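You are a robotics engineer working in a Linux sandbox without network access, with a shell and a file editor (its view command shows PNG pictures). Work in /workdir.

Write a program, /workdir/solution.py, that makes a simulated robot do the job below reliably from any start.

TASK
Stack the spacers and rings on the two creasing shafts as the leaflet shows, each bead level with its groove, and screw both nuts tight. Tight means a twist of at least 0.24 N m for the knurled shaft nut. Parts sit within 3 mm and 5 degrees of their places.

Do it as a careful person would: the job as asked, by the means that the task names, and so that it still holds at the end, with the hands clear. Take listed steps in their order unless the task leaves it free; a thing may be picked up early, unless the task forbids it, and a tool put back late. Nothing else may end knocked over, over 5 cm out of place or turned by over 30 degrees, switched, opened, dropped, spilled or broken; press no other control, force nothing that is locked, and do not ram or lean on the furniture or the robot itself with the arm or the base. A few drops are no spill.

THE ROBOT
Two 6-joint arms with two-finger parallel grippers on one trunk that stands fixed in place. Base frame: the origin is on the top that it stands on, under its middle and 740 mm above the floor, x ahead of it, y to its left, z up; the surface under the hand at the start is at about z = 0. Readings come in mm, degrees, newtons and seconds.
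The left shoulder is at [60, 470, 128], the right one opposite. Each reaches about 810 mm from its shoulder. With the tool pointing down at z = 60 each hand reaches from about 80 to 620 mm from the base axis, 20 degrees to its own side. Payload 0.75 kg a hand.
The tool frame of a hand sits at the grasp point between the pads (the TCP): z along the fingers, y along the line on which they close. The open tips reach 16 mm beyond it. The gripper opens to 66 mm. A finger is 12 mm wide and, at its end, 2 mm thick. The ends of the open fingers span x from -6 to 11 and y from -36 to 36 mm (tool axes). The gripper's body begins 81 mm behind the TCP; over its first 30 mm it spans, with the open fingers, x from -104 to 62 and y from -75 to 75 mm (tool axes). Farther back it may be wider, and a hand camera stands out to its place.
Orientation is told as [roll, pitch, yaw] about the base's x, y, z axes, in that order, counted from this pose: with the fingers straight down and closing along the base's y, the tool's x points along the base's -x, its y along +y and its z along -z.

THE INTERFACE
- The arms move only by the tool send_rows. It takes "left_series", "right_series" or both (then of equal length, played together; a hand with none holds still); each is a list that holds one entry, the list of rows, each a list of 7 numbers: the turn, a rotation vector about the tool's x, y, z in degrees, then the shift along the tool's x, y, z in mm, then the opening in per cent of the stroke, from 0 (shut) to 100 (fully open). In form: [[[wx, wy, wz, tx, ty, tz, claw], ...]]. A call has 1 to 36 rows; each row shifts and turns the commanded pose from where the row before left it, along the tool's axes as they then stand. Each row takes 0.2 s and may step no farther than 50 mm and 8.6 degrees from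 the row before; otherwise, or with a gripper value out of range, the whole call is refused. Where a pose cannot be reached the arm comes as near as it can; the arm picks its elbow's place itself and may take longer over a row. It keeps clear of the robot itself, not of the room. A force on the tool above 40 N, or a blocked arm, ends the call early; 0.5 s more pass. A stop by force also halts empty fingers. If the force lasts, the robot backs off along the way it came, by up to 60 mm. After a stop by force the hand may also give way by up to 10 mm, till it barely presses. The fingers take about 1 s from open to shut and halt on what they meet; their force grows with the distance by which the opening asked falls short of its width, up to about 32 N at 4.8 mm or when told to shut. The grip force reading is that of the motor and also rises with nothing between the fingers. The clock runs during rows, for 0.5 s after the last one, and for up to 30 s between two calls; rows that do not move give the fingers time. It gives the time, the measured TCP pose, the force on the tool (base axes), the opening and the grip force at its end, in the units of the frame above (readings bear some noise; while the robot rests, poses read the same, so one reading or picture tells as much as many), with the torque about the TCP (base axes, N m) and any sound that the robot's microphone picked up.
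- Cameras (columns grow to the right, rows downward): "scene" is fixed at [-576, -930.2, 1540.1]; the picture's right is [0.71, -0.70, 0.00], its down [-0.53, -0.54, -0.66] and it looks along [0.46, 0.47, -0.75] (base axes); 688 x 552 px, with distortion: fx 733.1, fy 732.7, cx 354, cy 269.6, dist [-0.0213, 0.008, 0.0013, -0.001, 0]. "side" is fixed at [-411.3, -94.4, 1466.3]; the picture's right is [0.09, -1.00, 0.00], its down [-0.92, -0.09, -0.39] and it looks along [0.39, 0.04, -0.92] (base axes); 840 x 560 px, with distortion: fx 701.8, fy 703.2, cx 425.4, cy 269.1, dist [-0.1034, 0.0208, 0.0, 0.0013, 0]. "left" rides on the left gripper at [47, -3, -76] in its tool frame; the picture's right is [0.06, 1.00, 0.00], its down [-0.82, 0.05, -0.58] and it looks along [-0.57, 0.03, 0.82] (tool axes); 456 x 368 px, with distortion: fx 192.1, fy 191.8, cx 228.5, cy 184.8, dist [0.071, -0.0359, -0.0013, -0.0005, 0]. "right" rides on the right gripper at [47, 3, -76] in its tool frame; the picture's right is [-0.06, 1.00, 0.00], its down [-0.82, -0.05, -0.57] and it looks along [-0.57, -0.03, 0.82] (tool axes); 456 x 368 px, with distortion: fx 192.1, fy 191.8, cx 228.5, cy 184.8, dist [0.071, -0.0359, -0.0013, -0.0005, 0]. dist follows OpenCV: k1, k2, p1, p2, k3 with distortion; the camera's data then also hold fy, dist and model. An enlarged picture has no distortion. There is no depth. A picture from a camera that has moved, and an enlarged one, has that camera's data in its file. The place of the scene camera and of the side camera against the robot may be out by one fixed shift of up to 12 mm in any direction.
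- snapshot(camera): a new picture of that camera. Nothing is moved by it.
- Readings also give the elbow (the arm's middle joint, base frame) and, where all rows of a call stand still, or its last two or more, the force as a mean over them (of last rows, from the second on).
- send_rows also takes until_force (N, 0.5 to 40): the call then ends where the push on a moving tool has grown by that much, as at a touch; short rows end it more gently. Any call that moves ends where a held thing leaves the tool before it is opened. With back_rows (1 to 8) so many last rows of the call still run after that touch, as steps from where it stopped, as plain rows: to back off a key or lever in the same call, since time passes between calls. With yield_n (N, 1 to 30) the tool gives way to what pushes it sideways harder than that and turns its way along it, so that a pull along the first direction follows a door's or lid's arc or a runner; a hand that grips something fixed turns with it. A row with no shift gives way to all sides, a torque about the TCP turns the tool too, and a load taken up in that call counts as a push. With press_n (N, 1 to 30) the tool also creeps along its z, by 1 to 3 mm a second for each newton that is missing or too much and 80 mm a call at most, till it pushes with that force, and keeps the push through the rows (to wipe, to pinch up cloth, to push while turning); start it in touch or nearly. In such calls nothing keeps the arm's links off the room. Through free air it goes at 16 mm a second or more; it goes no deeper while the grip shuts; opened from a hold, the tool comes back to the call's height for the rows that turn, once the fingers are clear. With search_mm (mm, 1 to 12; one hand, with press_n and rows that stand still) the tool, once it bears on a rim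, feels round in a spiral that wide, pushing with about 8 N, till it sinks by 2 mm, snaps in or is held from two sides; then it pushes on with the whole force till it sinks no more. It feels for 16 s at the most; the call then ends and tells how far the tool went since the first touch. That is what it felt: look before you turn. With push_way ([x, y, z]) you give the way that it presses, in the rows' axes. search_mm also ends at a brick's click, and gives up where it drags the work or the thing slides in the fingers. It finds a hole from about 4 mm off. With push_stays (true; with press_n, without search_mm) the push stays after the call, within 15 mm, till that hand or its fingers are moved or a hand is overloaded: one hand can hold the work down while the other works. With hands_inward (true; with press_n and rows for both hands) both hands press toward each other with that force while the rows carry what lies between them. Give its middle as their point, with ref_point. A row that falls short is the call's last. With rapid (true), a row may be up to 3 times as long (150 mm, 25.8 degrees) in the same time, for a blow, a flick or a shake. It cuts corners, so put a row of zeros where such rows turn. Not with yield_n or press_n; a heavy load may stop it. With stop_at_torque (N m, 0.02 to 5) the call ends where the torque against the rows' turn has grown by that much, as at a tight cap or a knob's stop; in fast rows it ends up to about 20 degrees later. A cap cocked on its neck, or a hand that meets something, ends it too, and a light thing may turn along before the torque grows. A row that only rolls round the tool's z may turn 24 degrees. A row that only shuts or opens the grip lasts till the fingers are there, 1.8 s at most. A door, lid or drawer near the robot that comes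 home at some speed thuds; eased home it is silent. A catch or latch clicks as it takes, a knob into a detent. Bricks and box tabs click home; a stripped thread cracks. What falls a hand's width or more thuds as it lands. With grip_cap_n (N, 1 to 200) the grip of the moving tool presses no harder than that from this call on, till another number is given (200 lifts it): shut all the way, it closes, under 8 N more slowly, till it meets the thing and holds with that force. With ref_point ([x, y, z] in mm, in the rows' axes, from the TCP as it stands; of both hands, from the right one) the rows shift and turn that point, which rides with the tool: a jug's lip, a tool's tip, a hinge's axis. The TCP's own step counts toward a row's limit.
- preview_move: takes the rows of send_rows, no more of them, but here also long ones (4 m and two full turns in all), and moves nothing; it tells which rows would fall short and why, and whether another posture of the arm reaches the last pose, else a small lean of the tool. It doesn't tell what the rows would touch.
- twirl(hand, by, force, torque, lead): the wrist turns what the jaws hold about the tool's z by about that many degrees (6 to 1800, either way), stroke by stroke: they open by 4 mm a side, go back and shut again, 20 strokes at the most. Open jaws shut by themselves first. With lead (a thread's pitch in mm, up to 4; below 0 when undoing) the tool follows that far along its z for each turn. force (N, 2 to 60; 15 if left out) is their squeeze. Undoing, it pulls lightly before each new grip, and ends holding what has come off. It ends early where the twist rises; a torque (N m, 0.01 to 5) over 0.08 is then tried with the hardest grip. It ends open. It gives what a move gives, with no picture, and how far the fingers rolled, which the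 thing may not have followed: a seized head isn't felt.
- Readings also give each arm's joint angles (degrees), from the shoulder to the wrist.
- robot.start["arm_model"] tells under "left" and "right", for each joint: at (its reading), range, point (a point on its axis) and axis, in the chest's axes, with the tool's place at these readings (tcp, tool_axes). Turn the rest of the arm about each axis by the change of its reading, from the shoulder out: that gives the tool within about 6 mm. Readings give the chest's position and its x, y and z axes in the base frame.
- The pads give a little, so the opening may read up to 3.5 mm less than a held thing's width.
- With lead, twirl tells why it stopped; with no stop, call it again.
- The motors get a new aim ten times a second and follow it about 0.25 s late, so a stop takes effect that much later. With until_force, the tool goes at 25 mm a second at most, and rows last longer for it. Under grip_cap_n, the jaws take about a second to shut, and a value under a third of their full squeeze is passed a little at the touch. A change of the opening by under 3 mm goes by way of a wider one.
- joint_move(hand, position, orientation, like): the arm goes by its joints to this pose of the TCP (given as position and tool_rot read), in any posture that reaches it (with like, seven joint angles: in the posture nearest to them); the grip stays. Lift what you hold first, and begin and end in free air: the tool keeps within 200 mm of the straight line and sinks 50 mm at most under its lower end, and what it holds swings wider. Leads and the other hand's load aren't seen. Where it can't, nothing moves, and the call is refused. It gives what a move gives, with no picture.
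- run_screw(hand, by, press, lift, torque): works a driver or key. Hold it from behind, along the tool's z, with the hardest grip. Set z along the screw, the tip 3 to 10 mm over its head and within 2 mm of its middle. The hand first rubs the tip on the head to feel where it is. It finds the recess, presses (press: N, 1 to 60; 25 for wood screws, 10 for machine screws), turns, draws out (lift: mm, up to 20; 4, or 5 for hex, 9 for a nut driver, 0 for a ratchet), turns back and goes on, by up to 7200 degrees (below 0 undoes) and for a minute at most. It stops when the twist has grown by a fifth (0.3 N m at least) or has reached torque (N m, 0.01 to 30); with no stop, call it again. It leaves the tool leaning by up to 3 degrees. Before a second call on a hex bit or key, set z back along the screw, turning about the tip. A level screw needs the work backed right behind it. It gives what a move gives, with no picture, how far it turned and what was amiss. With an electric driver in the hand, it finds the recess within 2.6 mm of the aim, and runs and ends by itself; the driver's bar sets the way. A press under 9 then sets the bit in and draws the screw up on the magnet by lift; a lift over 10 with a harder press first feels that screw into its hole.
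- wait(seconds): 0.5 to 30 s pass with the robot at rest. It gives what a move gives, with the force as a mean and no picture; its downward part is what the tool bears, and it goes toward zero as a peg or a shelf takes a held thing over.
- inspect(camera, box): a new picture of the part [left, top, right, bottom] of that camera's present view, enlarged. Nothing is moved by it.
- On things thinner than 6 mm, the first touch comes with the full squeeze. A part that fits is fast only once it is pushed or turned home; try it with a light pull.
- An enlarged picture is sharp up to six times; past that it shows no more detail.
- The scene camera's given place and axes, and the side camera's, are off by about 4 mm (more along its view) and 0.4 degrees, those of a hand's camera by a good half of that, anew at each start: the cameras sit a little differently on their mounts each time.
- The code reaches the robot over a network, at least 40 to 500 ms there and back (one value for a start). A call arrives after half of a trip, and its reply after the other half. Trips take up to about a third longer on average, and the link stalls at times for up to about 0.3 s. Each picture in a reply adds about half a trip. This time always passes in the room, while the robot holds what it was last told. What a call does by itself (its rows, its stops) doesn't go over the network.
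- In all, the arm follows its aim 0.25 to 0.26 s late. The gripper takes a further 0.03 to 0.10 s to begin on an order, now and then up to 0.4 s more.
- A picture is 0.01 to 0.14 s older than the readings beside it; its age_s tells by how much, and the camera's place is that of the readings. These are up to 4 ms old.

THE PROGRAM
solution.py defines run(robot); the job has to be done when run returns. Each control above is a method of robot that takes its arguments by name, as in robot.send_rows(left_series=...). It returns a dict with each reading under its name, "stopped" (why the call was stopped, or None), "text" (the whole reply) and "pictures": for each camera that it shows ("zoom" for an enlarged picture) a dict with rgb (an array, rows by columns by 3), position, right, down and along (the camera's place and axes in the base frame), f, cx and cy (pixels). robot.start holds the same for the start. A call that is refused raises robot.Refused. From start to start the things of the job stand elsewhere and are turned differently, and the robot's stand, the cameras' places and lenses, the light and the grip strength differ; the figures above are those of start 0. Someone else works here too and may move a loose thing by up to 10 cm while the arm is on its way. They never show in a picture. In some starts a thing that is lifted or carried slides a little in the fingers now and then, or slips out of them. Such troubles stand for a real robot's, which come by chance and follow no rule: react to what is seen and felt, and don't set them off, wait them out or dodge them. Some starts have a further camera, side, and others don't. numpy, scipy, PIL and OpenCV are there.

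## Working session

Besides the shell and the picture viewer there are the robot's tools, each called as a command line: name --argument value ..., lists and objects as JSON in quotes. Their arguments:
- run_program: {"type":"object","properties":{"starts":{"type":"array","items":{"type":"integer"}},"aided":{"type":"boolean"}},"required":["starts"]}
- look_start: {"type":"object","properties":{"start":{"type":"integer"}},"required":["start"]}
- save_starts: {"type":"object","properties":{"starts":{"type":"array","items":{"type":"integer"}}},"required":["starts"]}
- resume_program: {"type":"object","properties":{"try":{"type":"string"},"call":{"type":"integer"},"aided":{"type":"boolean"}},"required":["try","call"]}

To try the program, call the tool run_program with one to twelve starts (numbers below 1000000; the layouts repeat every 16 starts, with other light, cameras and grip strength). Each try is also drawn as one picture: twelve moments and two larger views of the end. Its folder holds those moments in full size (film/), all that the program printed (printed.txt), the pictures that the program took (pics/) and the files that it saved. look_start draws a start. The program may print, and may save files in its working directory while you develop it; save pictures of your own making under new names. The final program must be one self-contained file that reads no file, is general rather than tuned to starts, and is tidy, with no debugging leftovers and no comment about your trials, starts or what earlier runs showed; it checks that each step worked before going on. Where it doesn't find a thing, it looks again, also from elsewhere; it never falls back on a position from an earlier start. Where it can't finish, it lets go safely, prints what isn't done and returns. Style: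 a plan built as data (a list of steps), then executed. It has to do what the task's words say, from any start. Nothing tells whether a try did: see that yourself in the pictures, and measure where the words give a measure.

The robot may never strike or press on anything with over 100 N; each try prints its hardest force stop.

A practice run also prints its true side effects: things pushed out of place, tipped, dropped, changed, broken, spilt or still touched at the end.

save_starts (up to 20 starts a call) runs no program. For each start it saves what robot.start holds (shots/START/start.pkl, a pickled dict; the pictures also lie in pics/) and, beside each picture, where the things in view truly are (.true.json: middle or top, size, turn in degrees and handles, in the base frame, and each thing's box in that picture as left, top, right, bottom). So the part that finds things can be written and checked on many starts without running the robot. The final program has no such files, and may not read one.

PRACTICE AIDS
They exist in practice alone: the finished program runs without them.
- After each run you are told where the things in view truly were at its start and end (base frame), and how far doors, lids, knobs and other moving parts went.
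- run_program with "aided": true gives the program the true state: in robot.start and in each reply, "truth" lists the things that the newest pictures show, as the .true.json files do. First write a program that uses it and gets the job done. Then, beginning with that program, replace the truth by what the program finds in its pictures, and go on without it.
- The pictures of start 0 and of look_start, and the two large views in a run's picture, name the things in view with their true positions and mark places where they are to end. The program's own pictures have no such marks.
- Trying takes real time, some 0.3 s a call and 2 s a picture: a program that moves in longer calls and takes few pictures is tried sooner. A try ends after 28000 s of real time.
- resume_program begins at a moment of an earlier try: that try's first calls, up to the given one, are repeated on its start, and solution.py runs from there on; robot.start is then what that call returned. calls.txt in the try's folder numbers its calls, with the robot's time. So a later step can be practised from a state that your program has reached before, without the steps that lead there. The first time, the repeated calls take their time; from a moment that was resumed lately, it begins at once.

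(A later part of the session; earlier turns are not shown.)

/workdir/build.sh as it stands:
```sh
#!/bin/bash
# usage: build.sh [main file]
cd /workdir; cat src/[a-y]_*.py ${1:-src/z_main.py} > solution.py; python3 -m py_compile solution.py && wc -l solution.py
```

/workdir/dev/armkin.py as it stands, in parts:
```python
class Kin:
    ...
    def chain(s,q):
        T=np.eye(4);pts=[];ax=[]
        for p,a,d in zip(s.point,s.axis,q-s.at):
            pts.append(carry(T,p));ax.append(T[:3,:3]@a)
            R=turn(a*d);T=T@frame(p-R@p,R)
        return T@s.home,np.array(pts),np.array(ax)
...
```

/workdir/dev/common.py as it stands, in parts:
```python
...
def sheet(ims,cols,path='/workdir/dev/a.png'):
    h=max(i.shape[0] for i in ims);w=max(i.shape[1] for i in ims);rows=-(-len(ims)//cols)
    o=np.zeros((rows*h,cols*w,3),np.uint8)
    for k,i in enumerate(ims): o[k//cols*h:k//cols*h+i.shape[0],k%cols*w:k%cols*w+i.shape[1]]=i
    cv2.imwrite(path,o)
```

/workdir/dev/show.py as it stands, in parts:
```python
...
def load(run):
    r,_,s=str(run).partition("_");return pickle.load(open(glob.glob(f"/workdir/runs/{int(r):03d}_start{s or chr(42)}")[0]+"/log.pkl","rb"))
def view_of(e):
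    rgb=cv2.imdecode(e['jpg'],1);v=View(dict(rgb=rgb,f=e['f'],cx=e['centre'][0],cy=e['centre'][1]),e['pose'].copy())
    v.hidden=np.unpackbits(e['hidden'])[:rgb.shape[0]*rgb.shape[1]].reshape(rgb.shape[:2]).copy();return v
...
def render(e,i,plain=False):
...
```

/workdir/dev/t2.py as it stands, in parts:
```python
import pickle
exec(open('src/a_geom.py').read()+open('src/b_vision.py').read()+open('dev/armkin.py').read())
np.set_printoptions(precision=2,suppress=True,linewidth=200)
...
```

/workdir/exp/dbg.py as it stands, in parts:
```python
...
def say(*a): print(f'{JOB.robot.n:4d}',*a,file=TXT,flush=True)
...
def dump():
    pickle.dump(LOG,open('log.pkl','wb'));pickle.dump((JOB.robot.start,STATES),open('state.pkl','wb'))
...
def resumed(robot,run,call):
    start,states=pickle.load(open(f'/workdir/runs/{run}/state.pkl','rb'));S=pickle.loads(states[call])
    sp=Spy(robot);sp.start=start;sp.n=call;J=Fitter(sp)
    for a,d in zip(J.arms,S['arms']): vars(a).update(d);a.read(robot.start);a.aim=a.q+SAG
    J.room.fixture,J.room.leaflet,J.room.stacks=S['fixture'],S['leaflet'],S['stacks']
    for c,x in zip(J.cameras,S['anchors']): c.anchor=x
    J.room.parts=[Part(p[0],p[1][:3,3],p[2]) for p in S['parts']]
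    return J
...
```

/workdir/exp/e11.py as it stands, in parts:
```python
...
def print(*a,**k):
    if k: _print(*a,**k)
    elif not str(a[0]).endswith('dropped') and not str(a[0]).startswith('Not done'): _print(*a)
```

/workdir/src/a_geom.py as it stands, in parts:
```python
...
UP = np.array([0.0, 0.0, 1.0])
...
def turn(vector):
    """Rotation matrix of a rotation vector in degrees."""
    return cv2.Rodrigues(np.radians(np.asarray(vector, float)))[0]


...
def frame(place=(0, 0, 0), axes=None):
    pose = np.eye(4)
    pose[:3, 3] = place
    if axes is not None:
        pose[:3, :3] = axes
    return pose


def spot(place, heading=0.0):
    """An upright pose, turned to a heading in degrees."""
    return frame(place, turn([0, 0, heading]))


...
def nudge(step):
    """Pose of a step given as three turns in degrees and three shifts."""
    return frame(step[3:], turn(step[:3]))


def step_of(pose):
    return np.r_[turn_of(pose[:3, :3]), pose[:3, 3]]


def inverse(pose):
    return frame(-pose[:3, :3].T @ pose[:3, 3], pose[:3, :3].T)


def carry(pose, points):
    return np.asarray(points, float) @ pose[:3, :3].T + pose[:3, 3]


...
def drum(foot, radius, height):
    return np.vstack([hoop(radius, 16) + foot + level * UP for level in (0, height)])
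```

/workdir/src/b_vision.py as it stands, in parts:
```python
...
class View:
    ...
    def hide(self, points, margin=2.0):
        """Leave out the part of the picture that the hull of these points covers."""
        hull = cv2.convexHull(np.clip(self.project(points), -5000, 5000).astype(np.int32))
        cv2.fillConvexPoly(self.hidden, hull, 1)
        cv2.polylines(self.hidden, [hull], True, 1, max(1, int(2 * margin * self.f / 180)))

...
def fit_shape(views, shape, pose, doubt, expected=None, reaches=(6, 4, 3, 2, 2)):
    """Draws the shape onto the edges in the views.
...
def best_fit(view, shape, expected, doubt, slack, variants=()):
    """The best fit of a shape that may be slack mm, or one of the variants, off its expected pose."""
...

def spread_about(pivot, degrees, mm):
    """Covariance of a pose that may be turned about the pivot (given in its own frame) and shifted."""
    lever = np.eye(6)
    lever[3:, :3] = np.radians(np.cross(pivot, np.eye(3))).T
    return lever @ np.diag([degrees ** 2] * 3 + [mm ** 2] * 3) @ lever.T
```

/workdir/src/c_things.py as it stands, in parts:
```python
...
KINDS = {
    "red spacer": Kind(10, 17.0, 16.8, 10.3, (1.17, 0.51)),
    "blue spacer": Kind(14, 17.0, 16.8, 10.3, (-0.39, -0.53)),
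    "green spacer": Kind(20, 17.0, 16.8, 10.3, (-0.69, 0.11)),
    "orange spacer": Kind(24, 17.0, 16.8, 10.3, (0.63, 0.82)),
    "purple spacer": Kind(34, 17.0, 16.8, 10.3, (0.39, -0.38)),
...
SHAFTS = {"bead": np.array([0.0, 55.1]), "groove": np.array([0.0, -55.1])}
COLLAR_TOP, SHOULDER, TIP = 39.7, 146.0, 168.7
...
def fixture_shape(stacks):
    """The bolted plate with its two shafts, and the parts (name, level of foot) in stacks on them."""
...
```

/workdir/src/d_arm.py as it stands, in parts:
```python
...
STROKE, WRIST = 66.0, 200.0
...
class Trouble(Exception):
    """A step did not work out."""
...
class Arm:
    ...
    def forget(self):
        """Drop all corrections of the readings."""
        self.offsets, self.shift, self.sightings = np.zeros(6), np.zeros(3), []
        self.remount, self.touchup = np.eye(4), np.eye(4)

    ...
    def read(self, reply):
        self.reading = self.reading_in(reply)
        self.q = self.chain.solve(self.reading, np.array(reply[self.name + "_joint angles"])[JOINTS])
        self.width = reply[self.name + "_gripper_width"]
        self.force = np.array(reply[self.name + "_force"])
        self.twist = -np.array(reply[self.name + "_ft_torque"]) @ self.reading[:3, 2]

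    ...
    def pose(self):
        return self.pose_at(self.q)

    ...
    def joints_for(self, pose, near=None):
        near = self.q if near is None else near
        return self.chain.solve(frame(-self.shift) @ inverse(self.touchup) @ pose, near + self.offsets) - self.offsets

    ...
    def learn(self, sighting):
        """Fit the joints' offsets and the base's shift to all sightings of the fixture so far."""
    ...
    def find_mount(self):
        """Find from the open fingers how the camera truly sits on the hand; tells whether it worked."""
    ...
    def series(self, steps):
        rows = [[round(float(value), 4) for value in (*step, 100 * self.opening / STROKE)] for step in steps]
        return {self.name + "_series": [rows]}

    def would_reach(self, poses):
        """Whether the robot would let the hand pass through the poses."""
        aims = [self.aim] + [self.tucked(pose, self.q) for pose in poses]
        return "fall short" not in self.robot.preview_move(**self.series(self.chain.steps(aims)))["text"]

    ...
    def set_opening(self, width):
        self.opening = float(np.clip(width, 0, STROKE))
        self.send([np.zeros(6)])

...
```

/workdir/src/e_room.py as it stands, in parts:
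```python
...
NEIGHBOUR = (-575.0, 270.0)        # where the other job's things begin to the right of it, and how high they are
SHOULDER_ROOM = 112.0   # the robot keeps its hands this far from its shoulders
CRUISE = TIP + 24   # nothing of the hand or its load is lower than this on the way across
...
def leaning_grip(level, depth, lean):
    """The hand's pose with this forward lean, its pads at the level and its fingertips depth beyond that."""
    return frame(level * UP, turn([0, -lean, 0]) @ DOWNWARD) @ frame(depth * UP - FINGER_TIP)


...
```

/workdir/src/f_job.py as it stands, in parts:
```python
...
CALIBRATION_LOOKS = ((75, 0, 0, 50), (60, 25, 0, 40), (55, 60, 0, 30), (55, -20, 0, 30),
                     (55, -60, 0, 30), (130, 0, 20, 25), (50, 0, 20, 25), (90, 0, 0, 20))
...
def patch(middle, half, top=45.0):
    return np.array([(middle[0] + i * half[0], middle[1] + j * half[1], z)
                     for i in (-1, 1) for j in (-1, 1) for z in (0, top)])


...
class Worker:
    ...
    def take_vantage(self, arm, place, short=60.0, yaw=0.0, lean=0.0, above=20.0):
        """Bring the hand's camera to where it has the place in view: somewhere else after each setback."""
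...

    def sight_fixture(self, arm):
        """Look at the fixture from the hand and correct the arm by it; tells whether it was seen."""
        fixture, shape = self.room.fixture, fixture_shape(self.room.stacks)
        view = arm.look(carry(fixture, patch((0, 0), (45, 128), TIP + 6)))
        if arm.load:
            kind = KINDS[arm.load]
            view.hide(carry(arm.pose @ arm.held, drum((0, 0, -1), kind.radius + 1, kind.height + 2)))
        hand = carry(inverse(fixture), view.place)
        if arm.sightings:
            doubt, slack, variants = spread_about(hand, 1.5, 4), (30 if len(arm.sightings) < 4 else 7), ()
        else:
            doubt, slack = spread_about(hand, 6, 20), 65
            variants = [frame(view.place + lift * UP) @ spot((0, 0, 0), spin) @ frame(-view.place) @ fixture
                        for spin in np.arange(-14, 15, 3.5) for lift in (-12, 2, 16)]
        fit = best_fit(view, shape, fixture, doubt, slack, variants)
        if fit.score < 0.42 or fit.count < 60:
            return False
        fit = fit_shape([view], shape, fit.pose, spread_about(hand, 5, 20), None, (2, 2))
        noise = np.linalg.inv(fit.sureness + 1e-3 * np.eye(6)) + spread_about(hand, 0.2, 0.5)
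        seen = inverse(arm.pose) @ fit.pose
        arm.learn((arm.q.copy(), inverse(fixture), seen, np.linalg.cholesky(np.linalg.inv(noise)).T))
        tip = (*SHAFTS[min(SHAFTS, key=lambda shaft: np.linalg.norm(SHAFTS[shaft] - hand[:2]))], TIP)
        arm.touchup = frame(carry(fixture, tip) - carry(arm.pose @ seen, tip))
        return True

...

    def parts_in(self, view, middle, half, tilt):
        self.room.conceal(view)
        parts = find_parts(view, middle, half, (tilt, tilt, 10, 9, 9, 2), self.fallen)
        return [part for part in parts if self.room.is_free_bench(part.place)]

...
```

View /workdir/dev/a.png

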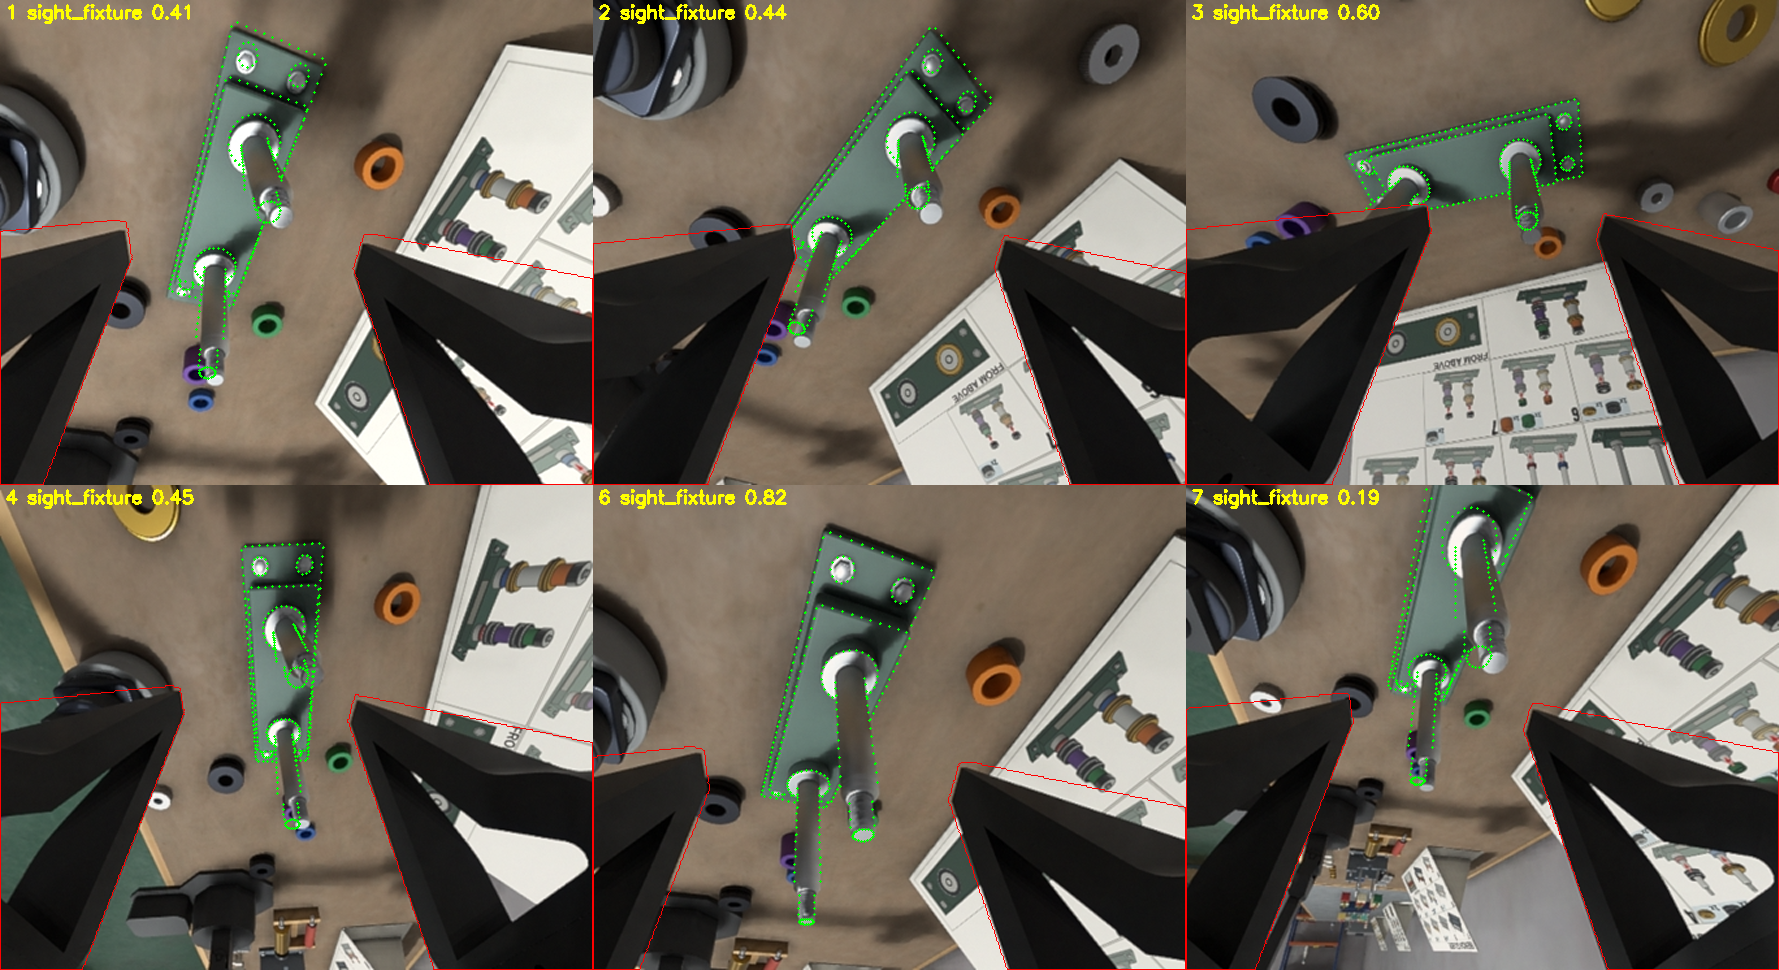

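```bash
cd /workdir && grep -n "stack brass" runs/029_start29/trace.txt | head -3; awk 'NR>=100 && NR<=125' runs/029_start29/trace.txt | cut -c1-200; grep -n "parts\|look_over\|TROUBLE\|stack" runs/029_start29/trace.txt | sed -n 14,60p | cut -c1-220; ls runs/029_start29/ runs/029_start29/film
```

```text
119: 142 stack brass bead ring bead
128: 151 stack brass bead ring bead
276: 310 stack brass bead ring bead
 123   #38 sight_fixture - 0.72 121 [-0.   0.1  0.  -0.   0.4 -0.1] z -0.1
 124     slide bring_over z 209.0 err [ 0.9 -1.7 -3.5] [-0.1  0.2 -0. ] F [  2.5 -20.5   4.3] w 32.7
 125   #39 check_load red 0.71 89 [-0.1  0.1 -0.   0.2 -0.1  0. ] z 185.2
 126     slide lower z 201.0 err [-2.3  0.1  0.3] [0.2 0.2 0.1] F [  1.9 -20.8   3.8] w 32.7
 127     slide lower z 194.0 err [0.9 0.8 0.9] [ 0.1 -0.4  0. ] F [  2.3 -18.6   3.9] w 32.7
 128     slide lower z 183.0 err [-0.9  0.   3.7] [-0.  -0.5  0.1] F [-0.1 -0.6  4.1] w 32.7
 129     slide lower z 183.0 err [ 0.6  0.6 -2. ] [-0.   0.1 -0.2] F [-1.7  9.5 -2.3] w 32.7
 130     slide lower z 176.3 err [ 0.2 -0.1  0.6] [ 0.1 -0.1 -0.3] F [ 0.3 -1.9  4.8] w 32.7
 131     slide lower z 169.3 err [ 0.  -0.5  1.8] [ 0.1 -0.1  0. ] F [ 0.2 -1.3  4.6] w 32.7
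 132     slide lower z 158.3 err [-0.9 -0.6 -0.4] [-0.   0.1  0.3] F [-0.7 -0.2  4. ] w 32.7
 133   #40 check_load red 0.64 90 [-0.1  1.  -0.  -0.6  0.  -0.1] z 137.5
 134     slide lower z 139.9 err [-0.3  0.2  0.9] [ 0.  -0.   0.1] F [-0.7 -0.5  3.9] w 32.7
 135     slide lower z 119.9 err [-0.2  0.1  0.1] [-0.  0. -0.] F [-0.2 -1.6  3.4] w 32.7
 136     slide lower z 99.9 err [-0.4 -0.2 -1.3] [ 0.  -0.   0.1] F [ 0.  -0.9  4.2] w 32.7
 137     slide lower z 87.9 err [-0.1  0.4  1. ] [ 0.1 -0.1 -0.1] F [ 0.7 -0.8  3.4] w 32.7
 137 release left
 139     slide rise z 211.2 err [ 0.6  0.6 -6.3] [-0.2  0.7 -0.2] F [ 0.1  5.9 -5.6] w 50.4
 141   #41 sight_fixture - 0.8 388 [ 0.   0.1 -0.  -0.8 -0.   0.1] z 0.1
 142   #42 level_of red 0.88 86 [-0.   0.   0.   0.2  0.4  0.5] z 40.2
 142 stack brass bead ring bead
 142 look_over left [ 72.1 323.4  -0.3]
 144   #43 parts [('sil', 0.89, 134, 172), ('bra', 0.8, 72, 324)]
 144 pick brass bead ring ('left', -24, -85, -7)
 147     slide pick z 76.1 err [ 0.3 -1.6  0.6] [ 0.1 -0.  -0. ] F [ 0.9 -2.3  3.6] w 66.2
 148   #44 examine bra 0.06 82 [-0.   0.  -0.2  6.5  1.2 -0.2] z -0.6
 148 TROUBLE the brass bead ring is not where it was
119: 142 stack brass bead ring bead
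120: 142 look_over left [ 72.1 323.4  -0.3]
121: 144   #43 parts [('sil', 0.89, 134, 172), ('bra', 0.8, 72, 324)]
125: 148 TROUBLE the brass bead ring is not where it was
128: 151 stack brass bead ring bead
129: 151 look_over left [ 71.9 323.7  -0.4]
130: 153   #45 parts [('sil', 0.9, 134, 171), ('ora', 0.88, 212, 280)]
132: 155   #46 parts [('knu', 0.97, -48, -233), ('gre', 0.97, 204, -354), ('pur', 0.96, 202, -238), ('bla', 0.91, 118, -259)]
133: 156   #47 parts [('bla', 0.93, 230, -95), ('sil', 0.91, 135, 172)]
134: 157   #48 parts [('ora', 0.95, 212, 280), ('sil', 0.92, 134, 172)]
135: 157 look_over left [210. 160.   0.]
136: 159   #49 parts [('ora', 0.9, 212, 281)]
137: 159 look_over left [ 30. 150.   0.]
138: 161   #50 parts [('knu', 0.9, 7, 94), ('sil', 0.89, 134, 170), ('bra', 0.85, 8, 199)]
172: 197 stack black groove ring groove
173: 197 look_over right [ 116.4 -256.1   -0.6]
174: 200   #60 parts [('gre', 0.93, 202, -355), ('bla', 0.87, 228, -96), ('bla', 0.78, 116, -261)]
204: 232 stack silver spacer bead
205: 232 look_over left [134.2 170.2   0.2]
206: 235   #70 parts [('sil', 0.9, 134, 172), ('ora', 0.88, 212, 280)]
241: 272 stack purple spacer groove
242: 272 look_over right [ 202.2 -238.2   -0.1]
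243: 275   #80 parts [('pur', 0.92, 200, -240), ('gre', 0.91, 202, -356), ('bla', 0.87, 227, -98)]
276: 310 stack brass bead ring bead
278: 312   #90 parts [('knu', 0.97, -48, -233), ('gre', 0.97, 204, -354)]
279: 313   #91 parts [('bla', 0.93, 230, -95), ('knu', 0.38, 8, 96)]
280: 314   #92 parts [('ora', 0.95, 212, 280)]
281: 314 look_over left [210. 160.   0.]
282: 316   #93 parts [('ora', 0.85, 212, 282)]
283: 316 look_over left [ 30. 150.   0.]
284: 318   #94 parts [('knu', 0.87, 7, 94)]
285: 318 look_over left [380. 130.   0.]
286: 320   #95 parts []
287: 320 look_over left [300. 380.   0.]
288: 322   #96 parts [('ora', 0.87, 209, 284)]
289: 322 look_over left [-40. 280.   0.]
290: 324   #97 parts []
291: 324 look_over left [90.  0.  0.]
292: 326   #98 parts [('knu', 0.84, 8, 96)]
293: 326 look_over left [90.  0.  0.]
294: 328   #99 parts [('knu', 0.82, 7, 95)]
295: 328 look_over right [ 210. -160.    0.]
296: 331   #100 parts [('bla', 0.84, 229, -96)]
297: 331 look_over right [  30. -150.    0.]
298: 333   #101 parts [('knu', 0.87, -49, -231)]
299: 333 look_over right [ 380. -130.    0.]
300: 335   #102 parts [('bla', 0.84, 228, -98)]
runs/029_start29/:
calls.txt
film
film.png
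log.pkl
pics
printed.txt
solution.py
state.pkl
trace.txt

runs/029_start29/film:
00_0s.png
01_37s.png
02_81s.png
03_118s.png
04_167s.png
05_241s.png
06_336s.png
07_463s.png
08_641s.png
09_753s.png
10_887s.png
11_1012s.png
```

```bash
cd /workdir && awk '/tighten bead/{f=1} /stack knurled nut groove/{f=0} f' runs/029_start25/trace.txt | grep "roll 2\|TEXT\|grip_nut" | awk '{ if ($2=="roll") printf "%s ", $8; else print "\n" substr($0,1,110)}' | tail -22
```

```text
 484   #132 grip_nut knu 0.57 105 [-0.  -0.2  0.  -0.4  0.1  0.1] z 156.5
0.06 
 491   #133 grip_nut knu 0.63 106 [-0.1 -0.1 -0.  -0.  -0.2 -0.1] z 155.1
0.06 
 497   #134 grip_nut knu 0.67 105 [-0.1 -0.1  0.  -0.1  0.3 -0.1] z 153.8
0.05 
 503   #135 grip_nut knu 0.65 106 [-0.1 -0.2  0.  -0.  -0.4 -0.4] z 152.2
0.03 
 509   #136 grip_nut knu 0.69 106 [-0.  -0.1  0.   0.   0.3 -0.4] z 150.5
0.09 
 514   #137 grip_nut knu 0.58 105 [-0.  -0.1  0.   0.1 -0.1  0. ] z 149.3
0.09 
 522   #138 grip_nut knu 0.56 106 [-0.2 -0.   0.   0.1 -0.1  0.2] z 148.2

 526     TEXT 814.8 stopped in row 30 (left hand): the torque grew by the amount asked; the commanded pose is 
-0.23 
 529   #139 grip_nut knu 0.57 105 [-0.2 -0.2  0.  -0.1  0.  -1.5] z 146.7
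0.26 0.33 0.31 0.43 0.45 0.52 0.52 0.48 0.46 0.55 0.4 0.41 0.4 0.16 
 549   #140 grip_nut knu 0.57 105 [ 0.  -0.1  0.  -0.1 -0.2 -0.1] z 146.6
0.04 0.02 0.11 0.17 0.23 0.25 0.33 0.35 0.38 0.37 0.31 0.38 0.14 0.17 
 569   #141 grip_nut knu 0.59 106 [ 0.  -0.1  0.  -0.1  0.2  0. ] z 146.6
0.12 0.12 0.06 0.06 0.12 0.28 0.4 0.5 0.51 0.45 0.47 0.4 0.34 0.31 
```

```bash
cd /workdir/dev && python3 - <<'EOF'
from show import *
L=load('29_29')
ims=[render(L[i],i,True) for i in (43,44,45,48,97)]
ims.append(cv2.imread('/workdir/runs/029_start29/film/11_1012s.png'))
sheet(ims,3)
EOF
```

```text
(no output)
```

View /workdir/dev/a.png

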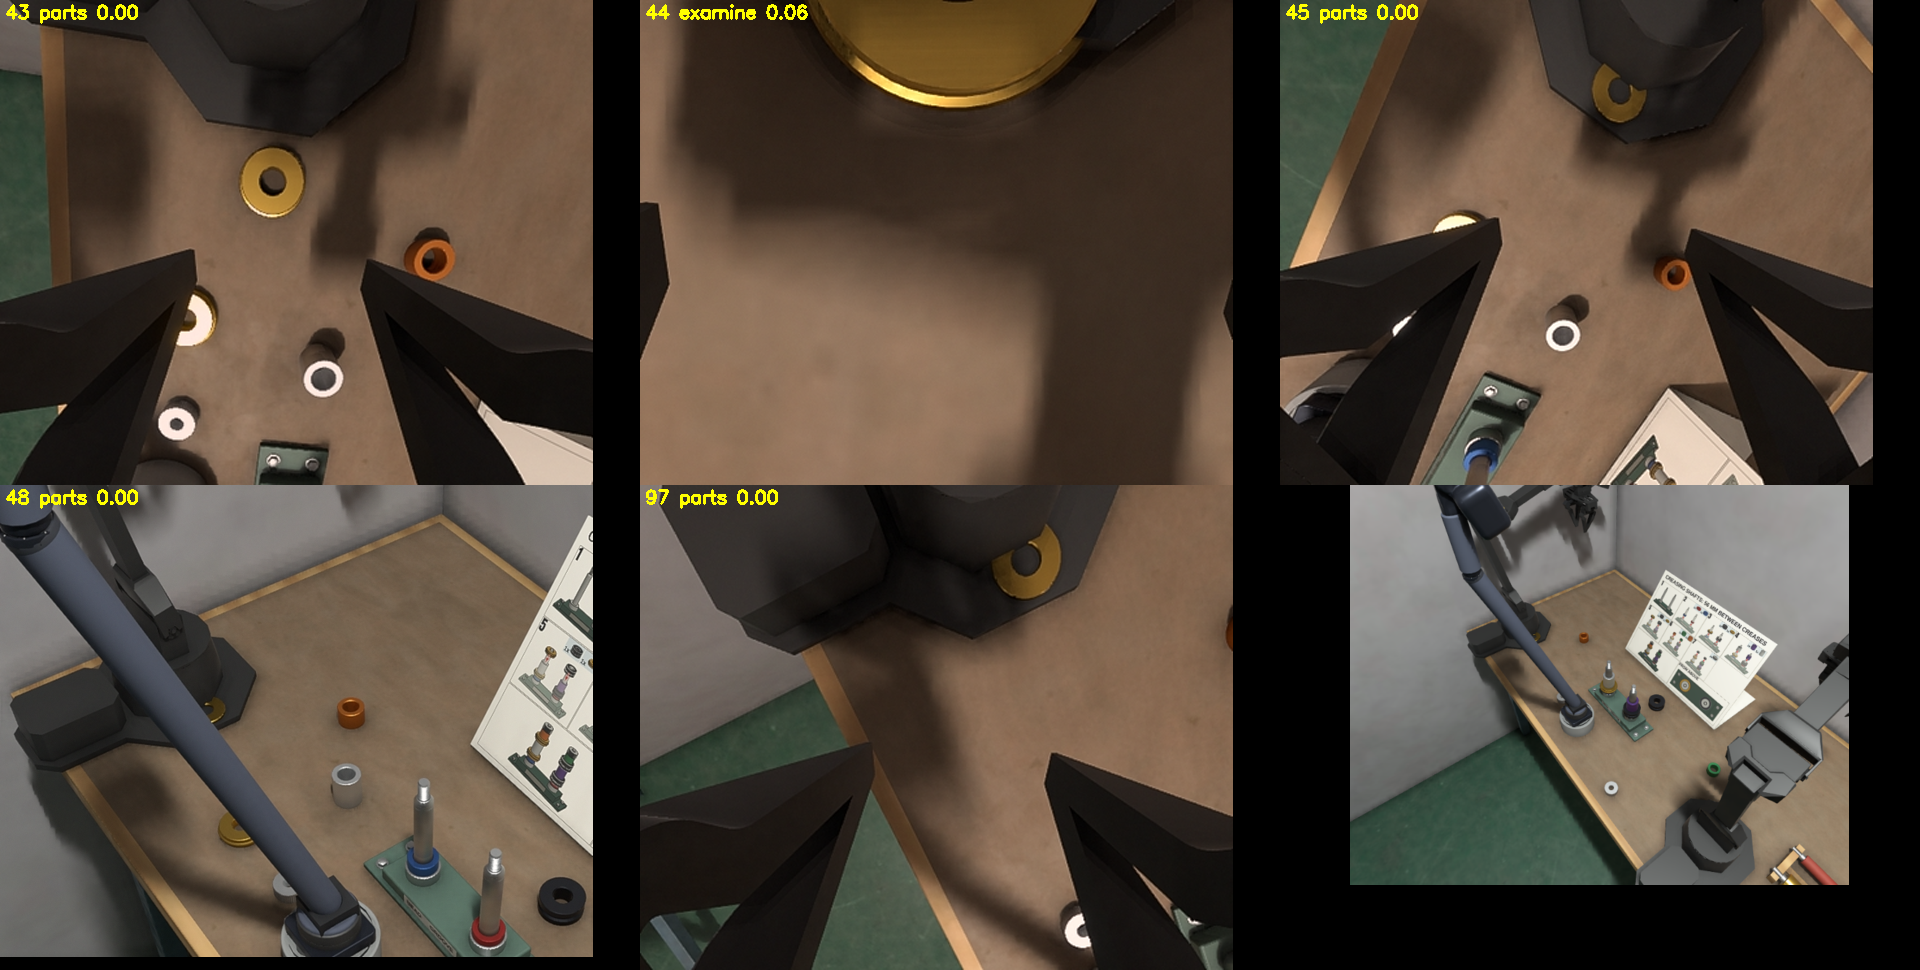

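```bash
cd /workdir/dev && nproc && cat > t19.py <<'EOF'
from show import *
from multiprocessing import Pool
cv2.setNumThreads(1)
def collect(d):
    try: L=pickle.load(open(d+'/log.pkl','rb'))
    except Exception: return []
    if not isinstance(L,list): return []
    out=[]
    for i,e in enumerate(L):
        if e['who']=='parts': break
        if e['who']=='sight_fixture': out.append((d.split('/')[-1],i,{k:v for k,v in e.items() if k!='truth'}))
    return out
SH=fixture_shape({})
def truefit(x):
    d,i,e=x;v=view_of(e);hand=carry(inverse(e['expected']),v.place);D=spread_about(hand,6,20)
    fits=[fit_shape([v],SH,e['fit']@nudge([a,b,0,0,0,0]),D,e['expected'],(9,6,4,3,2,2)) for a in(-6,-3,0,3,6) for b in(-6,-3,0,3,6)]
    f=max(fits,key=lambda f:f.score)
    return d,i,e,f.pose,f.score
if __name__=='__main__':
    X=sum((collect(d) for d in sorted(glob.glob('/workdir/runs/*')) if int(d.split('/')[-1][:3])>=15),[])
    print(len(X))
    t=time.time()
    R=Pool(os.cpu_count()).map(truefit,X);print(time.time()-t)
    pickle.dump(R,open('cal.pkl','wb'))
    s=np.array([r[4] for r in R]);print(np.percentile(s,[0,1,5,25,50,100]))
    for d,i,e,P,sc in R:
        dd=step_of(inverse(P)@e['fit'])
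        if np.abs(dd[:3]).max()>.7: print(d,i,round(e['score'],2),round(sc,2),dd)
    print('first sightings')
    E=np.array([np.r_[step_of(inverse(e['expected'])@P)[:3],carry(inverse(P),e['pose'][:3,3])-carry(inverse(e['expected']),e['pose'][:3,3])] for d,i,e,P,sc in R if i in(1,9,2,10) and np.abs(step_of(inverse(e['expected'])@P)).max()>6])
    print(len(E),E.std(0),np.abs(E).max(0))
EOF
python3 t19.py
```

```text
2
639
229.71045660972595
[0.66 0.69 0.71 0.76 0.8  0.87]
015_start0 9 0.49 0.73 [-3.65  0.05  0.01  0.07 -3.2   2.6 ]
015_start0 10 0.51 0.71 [-2.59 -0.05  0.2   0.45 -0.09  5.34]
015_start0 11 0.58 0.79 [-2.09 -0.41  0.27  0.3   0.07  2.08]
015_start0 12 0.64 0.74 [-1.01  0.3   0.11 -0.13 -0.49 -1.24]
020_start2 2 0.6 0.85 [ 1.08 -0.06  0.44 -0.11  2.46  0.35]
020_start4 10 0.48 0.77 [ 2.42 -2.38 -1.26  2.49  0.25  2.72]
020_start4 11 0.57 0.78 [ 2.82 -1.64 -0.02  0.46  0.18  1.05]
020_start4 12 0.66 0.81 [ 2.41 -0.37 -0.13  0.31  0.16  0.57]
020_start4 15 0.64 0.76 [ 0.78 -0.23 -0.16 -0.21 -1.03  0.52]
022_start2 2 0.46 0.84 [ 2.5   0.21  0.58  0.16  4.81 -0.1 ]
022_start4 10 0.51 0.77 [ 1.32 -1.35 -1.05  2.03  0.12  1.42]
024_start12 10 0.37 0.73 [-5.62 -0.33 -1.56  0.7  -8.04 -1.13]
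024_start12 11 0.44 0.72 [-3.52 -1.01 -0.51  0.71 -0.44 -4.95]
024_start12 12 0.55 0.72 [-3.17 -0.66  0.4  -0.76 -0.52 -5.55]
024_start12 13 0.52 0.72 [-2.45 -0.26 -0.74  1.24 -0.57 -3.79]
024_start12 14 0.54 0.76 [-1.83  0.23 -0.25  0.25 -0.34 -3.27]
024_start12 15 0.6 0.73 [-1.07  0.3  -0.01  0.13  0.3  -3.79]
025_start23 10 0.43 0.75 [-2.1  -0.57 -0.71 -0.24 -8.27  3.63]
025_start24 2 0.45 0.77 [ 2.65 -0.84  0.45  1.28  6.08 -6.06]
027_start24 2 0.53 0.85 [ 1.32 -0.72  0.2   0.93  2.28 -4.69]
027_start24 10 0.64 0.8 [ 1.66 -0.2   0.05  0.    0.93  1.22]
029_start27 1 0.41 0.86 [ 1.66 -2.22  0.32  0.87  4.99 -3.14]
029_start27 2 0.44 0.85 [ 1.22 -2.95  0.98  1.85  3.71 -6.78]
029_start27 3 0.6 0.84 [ 0.41 -3.25  0.26  1.65  0.64 -3.15]
029_start27 4 0.45 0.82 [-0.01 -2.69  0.11  0.42  0.12 -0.45]
029_start27 5 0.62 0.82 [ 0.04 -1.75  0.06  0.32  0.07 -0.12]
029_start27 7 0.19 0.83 [ 1.03 -0.78 -0.23 -4.32  2.12 -4.04]
029_start32 1 0.73 0.84 [-0.86 -0.23  0.1   0.09 -0.1   1.1 ]
029_start32 9 0.59 0.76 [-2.05  0.36  0.11 -0.09 -0.33 -2.77]
first sightings
75 [1.62 2.03 2.   6.51 8.2  2.43] [ 3.37  4.62  7.69 15.93 20.88  6.54]
```

```bash
cd /workdir && python3 - <<'EOF'
import re
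p='src/f_job.py';s=open(p).read()
a=s.index('    def sight_fixture(self, arm):');b=s.index('    def parts_in(self')
new='''    def sight_fixture(self, arm, search=False):
        """Look at the fixture from the hand and correct the arm by it; tells whether it was seen."""
        fixture, shape = self.room.fixture, fixture_shape(self.room.stacks)
        view = arm.look(carry(fixture, patch((0, 0), (45, 128), TIP + 6)))
        if arm.load:
            kind = KINDS[arm.load]
            view.hide(carry(arm.pose @ arm.held, drum((0, 0, -1), kind.radius + 1, kind.height + 2)))
        hand = carry(inverse(fixture), view.place)
        fit = wide_fit(view, shape, fixture) if search else best_fit(view, shape, fixture, spread_about(hand, 1.5, 4), 7)
        if fit.score < (0.6 if search else 0.45) or fit.count < 60:
            return False
        fit = fit_shape([view], shape, fit.pose, spread_about(hand, 5, 20), None, (2, 2))
        noise = np.linalg.inv(fit.sureness + 1e-3 * np.eye(6)) + spread_about(hand, 0.2, 0.5)
        seen = inverse(arm.pose) @ fit.pose
        arm.learn((arm.q.copy(), inverse(fixture), seen, np.linalg.cholesky(np.linalg.inv(noise)).T))
        tip = (*SHAFTS[min(SHAFTS, key=lambda shaft: np.linalg.norm(SHAFTS[shaft] - hand[:2]))], TIP)
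        arm.touchup = frame(carry(fixture, tip) - carry(arm.pose @ seen, tip))
        return True

    def calibrate(self, name):
        """Learn how the arm and its camera truly stand, from a few looks at the fixture."""
        arm = next(arm for arm in self.arms if arm.name == name)
        arm.forget()
        arm.set_opening(STROKE)
        mounted, seen = arm.find_mount(), False
        for look in CALIBRATION_LOOKS:
            self.take_vantage(arm, self.room.fixture[:3, 3], *look)
            mounted = mounted or arm.find_mount()
            seen = mounted and self.sight_fixture(arm, len(arm.sightings) < 5)
        if not seen or len(arm.sightings) < 6 or np.linalg.norm(arm.touchup[:3, 3]) > 3:
            raise Trouble(f"the looks of the {name} hand's camera at the fixture do not agree")

'''
s=s[:a]+new+s[b:];open(p,'w').write(s)
p='src/b_vision.py';s=open(p).read()
a=s.index('def spread_about(')
s=s.rstrip('\n')+'''


def wide_fit(view, shape, expected):
    """The best fit of an upright shape seen by a camera that may be degrees and centimetres off its pose."""
    doubt = spread_about(carry(inverse(expected), view.place), 6, 20)
    variants = [frame(view.place + lift * UP) @ spot((0, 0, 0), spin) @ frame(-view.place) @ expected
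                for spin in np.arange(-14, 15, 3.5) for lift in (-12, 2, 16)]
    rough = best_fit(view, shape, expected, doubt, 65, variants).pose
    rocked = [rough @ nudge([a, b, 0, 0, 0, 0]) for a in (-6, -3, 0, 3, 6) for b in (-6, -3, 0, 3, 6)]
    return max((fit_shape([view], shape, pose, doubt, expected, (9, 6, 4, 3, 2, 2)) for pose in rocked),
               key=lambda fit: fit.score)


'''
open(p,'w').write(s)
EOF
cd dev && cat > t20.py <<'EOF'
from show import *
from multiprocessing import Pool
cv2.setNumThreads(1)
R=pickle.load(open('cal.pkl','rb'));SH=fixture_shape({})
def one(k):
    rng=np.random.default_rng(k);d,i,e,P,sc=R[rng.integers(len(R))]
    v=view_of(e);true=inverse(P)@v.pose   # camera in fixture frame
    err=np.r_[rng.normal(0,3,3),rng.normal(0,1,3)*(12,12,5)]
    v.pose=frame(true[:3,3]+err[3:],turn(err[:3])@true[:3,:3]);P0=v.pose@inverse(true)
    t=time.time();f=wide_fit(v,SH,np.eye(4))
    return d,i,sc,f.score,step_of(inverse(P0)@f.pose),err,time.time()-t
if __name__=='__main__':
    O=Pool(2).map(one,range(300))
    bad=[o for o in O if np.abs(o[4][:3]).max()>.6]
    print(len(bad),np.mean([o[6] for o in O]),np.percentile([o[3] for o in O if np.abs(o[4][:3]).max()<=.6],[0,5,50]))
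    for o in bad: print(o[0],o[1],round(o[2],2),round(o[3],2),o[4],o[5].round())
EOF
OMP_NUM_THREADS=1 python3 t20.py
```

```text
22 2.0270594271024067 [0.65 0.72 0.82]
025_start23 15 0.74 0.54 [-1.46  0.06 -0.21 -0.71 -5.43  5.83] [-4. -1.  1. 14.  1. -3.]
029_start28 14 0.78 0.52 [-3.32  0.69 -0.31 -0.48 -3.9  -0.98] [-9.  3.  0. 16.  5.  9.]
027_start23 15 0.74 0.37 [-2.39 -1.77 -2.39  2.97 -3.08  1.11] [ -4.  -4.  -2.  17. -19.   5.]
024_start17 8 0.82 0.45 [ 0.53  0.28  2.13 -2.33 -0.62 -0.66] [-1. -4.  2. 16. 15. -5.]
027_start24 7 0.83 0.44 [ 1.32  0.38  6.14  6.27 -0.18 -4.73] [ 0. -0. -1. 17. 10.  3.]
024_start16 9 0.76 0.57 [ 1.45 -0.14 -0.12  0.74 -0.11 -8.02] [ 3.  2.  0. 16. 10.  0.]
029_start32 6 0.83 0.72 [ 0.69  0.01 -0.09  0.27 -0.14 -2.3 ] [ -1.   0.   2. -21.  20.  -2.]
027_start21 8 0.84 0.43 [-2.95  0.3   1.46 -2.53  0.14 -3.4 ] [-5. -2.  2. 18. -3.  4.]
024_start16 3 0.77 0.29 [ -2.91  -0.49  12.4  -11.94   2.98   8.67] [  1.  -1.  -4.  33. -11.  -3.]
024_start17 17 0.78 0.49 [-4.89  1.61 -0.12 -0.46 -1.46 -6.39] [  3.   1.   5. -10. -24.   4.]
024_start11 14 0.77 0.56 [ 0.02 -2.97 -0.94  2.69 -0.23 -2.75] [  1.  -4.  -3.  11. -39.   6.]
024_start12 16 0.68 0.34 [  1.11  -0.02 -10.94 -10.61  -0.06   1.17] [ 1.  3.  1. 29. -1. 11.]
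024_start20 8 0.79 0.46 [ 0.18  1.29  1.63 -3.    2.08  2.4 ] [ 2.  0. -2. 15. -6. -9.]
022_start13 17 0.78 0.53 [-1.71  0.05 -0.03 -0.22 -4.45 -2.19] [  1.  -2.   5.  -7. -33.  -4.]
022_start4 8 0.84 0.46 [ 0.27  0.19 -5.04  4.73 -0.71 -0.47] [  1.   3.  -0. -13.  -4.   1.]
023_start10 2 0.83 0.38 [ 0.4  -0.01  5.13 -4.9  -0.   -0.43] [-2. -6. -2. 21.  3. -1.]
027_start21 3 0.85 0.4 [ -3.78   0.39  -0.01   0.51 -12.22  -0.81] [ -1.  -4.  -0.  -1. -27.  -0.]
029_start28 12 0.77 0.35 [ 2.46 -0.68  4.29  1.38 -8.81 11.68] [  5.  -5.  -3. -11.  25.  -4.]
025_start23 8 0.83 0.44 [ -0.49  -2.47   0.02   5.82  -4.2  -23.6 ] [ 2. -0. -1. 18. 18. -1.]
029_start30 2 0.84 0.43 [  1.58  -3.23   0.55   6.57   1.21 -25.91] [-2.  4. -0. 13. 32.  9.]
024_start17 7 0.81 0.5 [ 0.09 -1.26  1.3   2.38  0.21  0.2 ] [ 1. -3.  6. 15.  9.  4.]
023_start10 5 0.84 0.62 [ 4.51  0.52 -0.18 -0.25  3.27 -2.68] [ 1.  5.  2. -2. 27. -1.]
```

```bash
cd /workdir && python3 - <<'EOF'
p='src/b_vision.py';s=open(p).read()
a=s.index('def wide_fit(')
s=s[:a]+'''JOLTS = ([(a, b, 0, 0, 0, 0) for a in (-6, -3, 0, 3, 6) for b in (-6, -3, 0, 3, 6)]
         + [(0, 0, spin, 0, 0, lift) for spin in (-9, -4, 0, 4, 9) for lift in (-12, 0, 12)])


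def wide_fit(view, shape, expected):
    """The best fit of an upright shape seen by a camera that may be degrees and centimetres off its pose."""
    doubt = spread_about(carry(inverse(expected), view.place), 6, 20)
    variants = [frame(view.place + lift * UP) @ spot((0, 0, 0), spin) @ frame(-view.place) @ expected
                for spin in np.arange(-14, 15, 3.5) for lift in (-12, 2, 16)]
    best = best_fit(view, shape, expected, doubt, 65, variants)
    for _ in range(4):   # jolt the fit out of a match of only some of its edges
        fit = max((fit_shape([view], shape, best.pose @ nudge(jolt), doubt, expected, (9, 6, 4, 3, 2, 2))
                   for jolt in JOLTS), key=lambda fit: fit.score)
        if fit.score < best.score + 0.01:
            break
        best = fit
    return best


'''
open(p,'w').write(s)
EOF
cd dev; OMP_NUM_THREADS=1 python3 t20.py
```

```text
3 2.9390388989448546 [0.69 0.72 0.82]
024_start16 3 0.77 0.31 [ -1.22  -0.32  14.71 -13.51  -1.65   2.03] [  1.  -1.  -4.  33. -11.  -3.]
024_start12 16 0.68 0.34 [  1.11   0.19 -11.14 -11.11  -0.05   1.29] [ 1.  3.  1. 29. -1. 11.]
022_start4 8 0.84 0.46 [ 0.19  0.13 -5.11  4.92 -0.94 -0.54] [  1.   3.  -0. -13.  -4.   1.]
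```

```bash
cd /workdir && cat > exp/e13.py <<'EOF'
# how near does the robot let the hand come to its own base?
def run(robot):
    J=resumed(robot,'029_start29',142)
    try:
        arm=J.arms[0];arm.touchup=np.eye(4)
        sh=arm.chain.shoulder+arm.shift;say('shoulder',sh)
        J.take_vantage(arm,np.array([72,330,0.]))
        arm.set_opening(66)
        for bearing in(-80,-30):
          d=turn([0,0,bearing])@(1,0,0)
          for flip in (0,180):
            for lean in(-15,-30,-45,-60,-75):
                for z in(3,14):
                    res=[]
                    for r in(130,115,100,85,73,60):
                        place=sh*(1,1,0)+r*d
                        pose=spot(place,bearing+flip)@leaning_grip(z+5*abs(np.sin(np.radians(lean))),0,-lean if flip else lean)
                        far=frame(120*d+100*UP)@pose
                        q0=arm.joints_for(far,np.array([-arm.side*bearing,0,100,0,75,arm.side*flip*.99]));q1=arm.joints_for(pose,q0)
                        steps=arm.chain.steps([arm.aim,q0,q1])
                        t=J.robot.preview_move(**arm.series(steps))['text']
                        ok='fall short' not in t
                        res.append(f'{r}:{"ok" if ok else "NO"}')
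                        if not ok:
                            res.append(str(q1.round())+t[:230].replace('\n',' '));break
                    say(bearing,flip,lean,z,*res)
    except Exception: print(traceback.format_exc()[-800:])
    dump()
EOF
./build.sh "src/z_main.py exp/dbg.py exp/e13.py"
```

```text
1918 solution.py
```

resume_program --try "029_start29" --call 142

```text
start 29: the program ran to its end; ended at 219 s after 84 calls; force stops 0; side effects: none; picture: runs/030_start29/film.png
truly, at the start (base frame, mm): blue spacer middle [6.0, -336.0, 7.0], turned -138.0 degrees; brass bead ring middle [13.0, 207.0, 7.0], turned -39.0 degrees; silver spacer middle [138.0, 178.0, 21.0], turned 150.0 degrees; brass bead ring middle [75.0, 330.0, 7.0], turned -137.0 degrees; orange spacer middle [216.0, 286.0, 12.0], turned 19.0 degrees; red spacer middle [213.0, 106.0, 5.0], turned -149.0 degrees; black groove ring middle [233.0, -89.0, 11.0], turned 40.0 degrees; purple spacer middle [205.0, -233.0, 17.0], turned 28.0 degrees; black groove ring middle [122.0, -254.0, 11.0], turned 33.0 degrees; green spacer middle [207.0, -348.0, 10.0], turned 28.0 degrees; knurled shaft nut middle [11.0, 102.0, 8.0], turned 56.0 degrees; knurled shaft nut middle [-45.0, -227.0, 8.0], turned 111.0 degrees; leaflet middle [403.0, -50.0, 133.0], turned -90.0 degrees
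truly, at the end (base frame, mm): blue spacer middle [130.0, 20.0, 47.0], turned 98.0 degrees; brass bead ring middle [13.0, 207.0, 7.0], turned -39.0 degrees; silver spacer middle [138.0, 178.0, 21.0], turned 150.0 degrees; brass bead ring middle [75.0, 330.0, 7.0], turned -137.0 degrees; orange spacer middle [216.0, 286.0, 12.0], turned 19.0 degrees; red spacer middle [130.0, -90.0, 45.0], turned -158.0 degrees; black groove ring middle [233.0, -89.0, 11.0], turned 40.0 degrees; purple spacer middle [205.0, -233.0, 17.0], turned 28.0 degrees; black groove ring middle [122.0, -254.0, 11.0], turned 33.0 degrees; green spacer middle [207.0, -348.0, 10.0], turned 28.0 degrees; knurled shaft nut middle [11.0, 102.0, 8.0], turned 56.0 degrees; knurled shaft nut middle [-45.0, -227.0, 8.0], turned 111.0 degrees; rubber feed roller middle [202.0, -685.0, 24.0], turned -180.0 degrees; roller rest middle [165.0, -685.0, 14.0], turned -90.0 degrees; brass glue roller middle [130.0, -690.0, 25.0], turned -180.0 degrees
```

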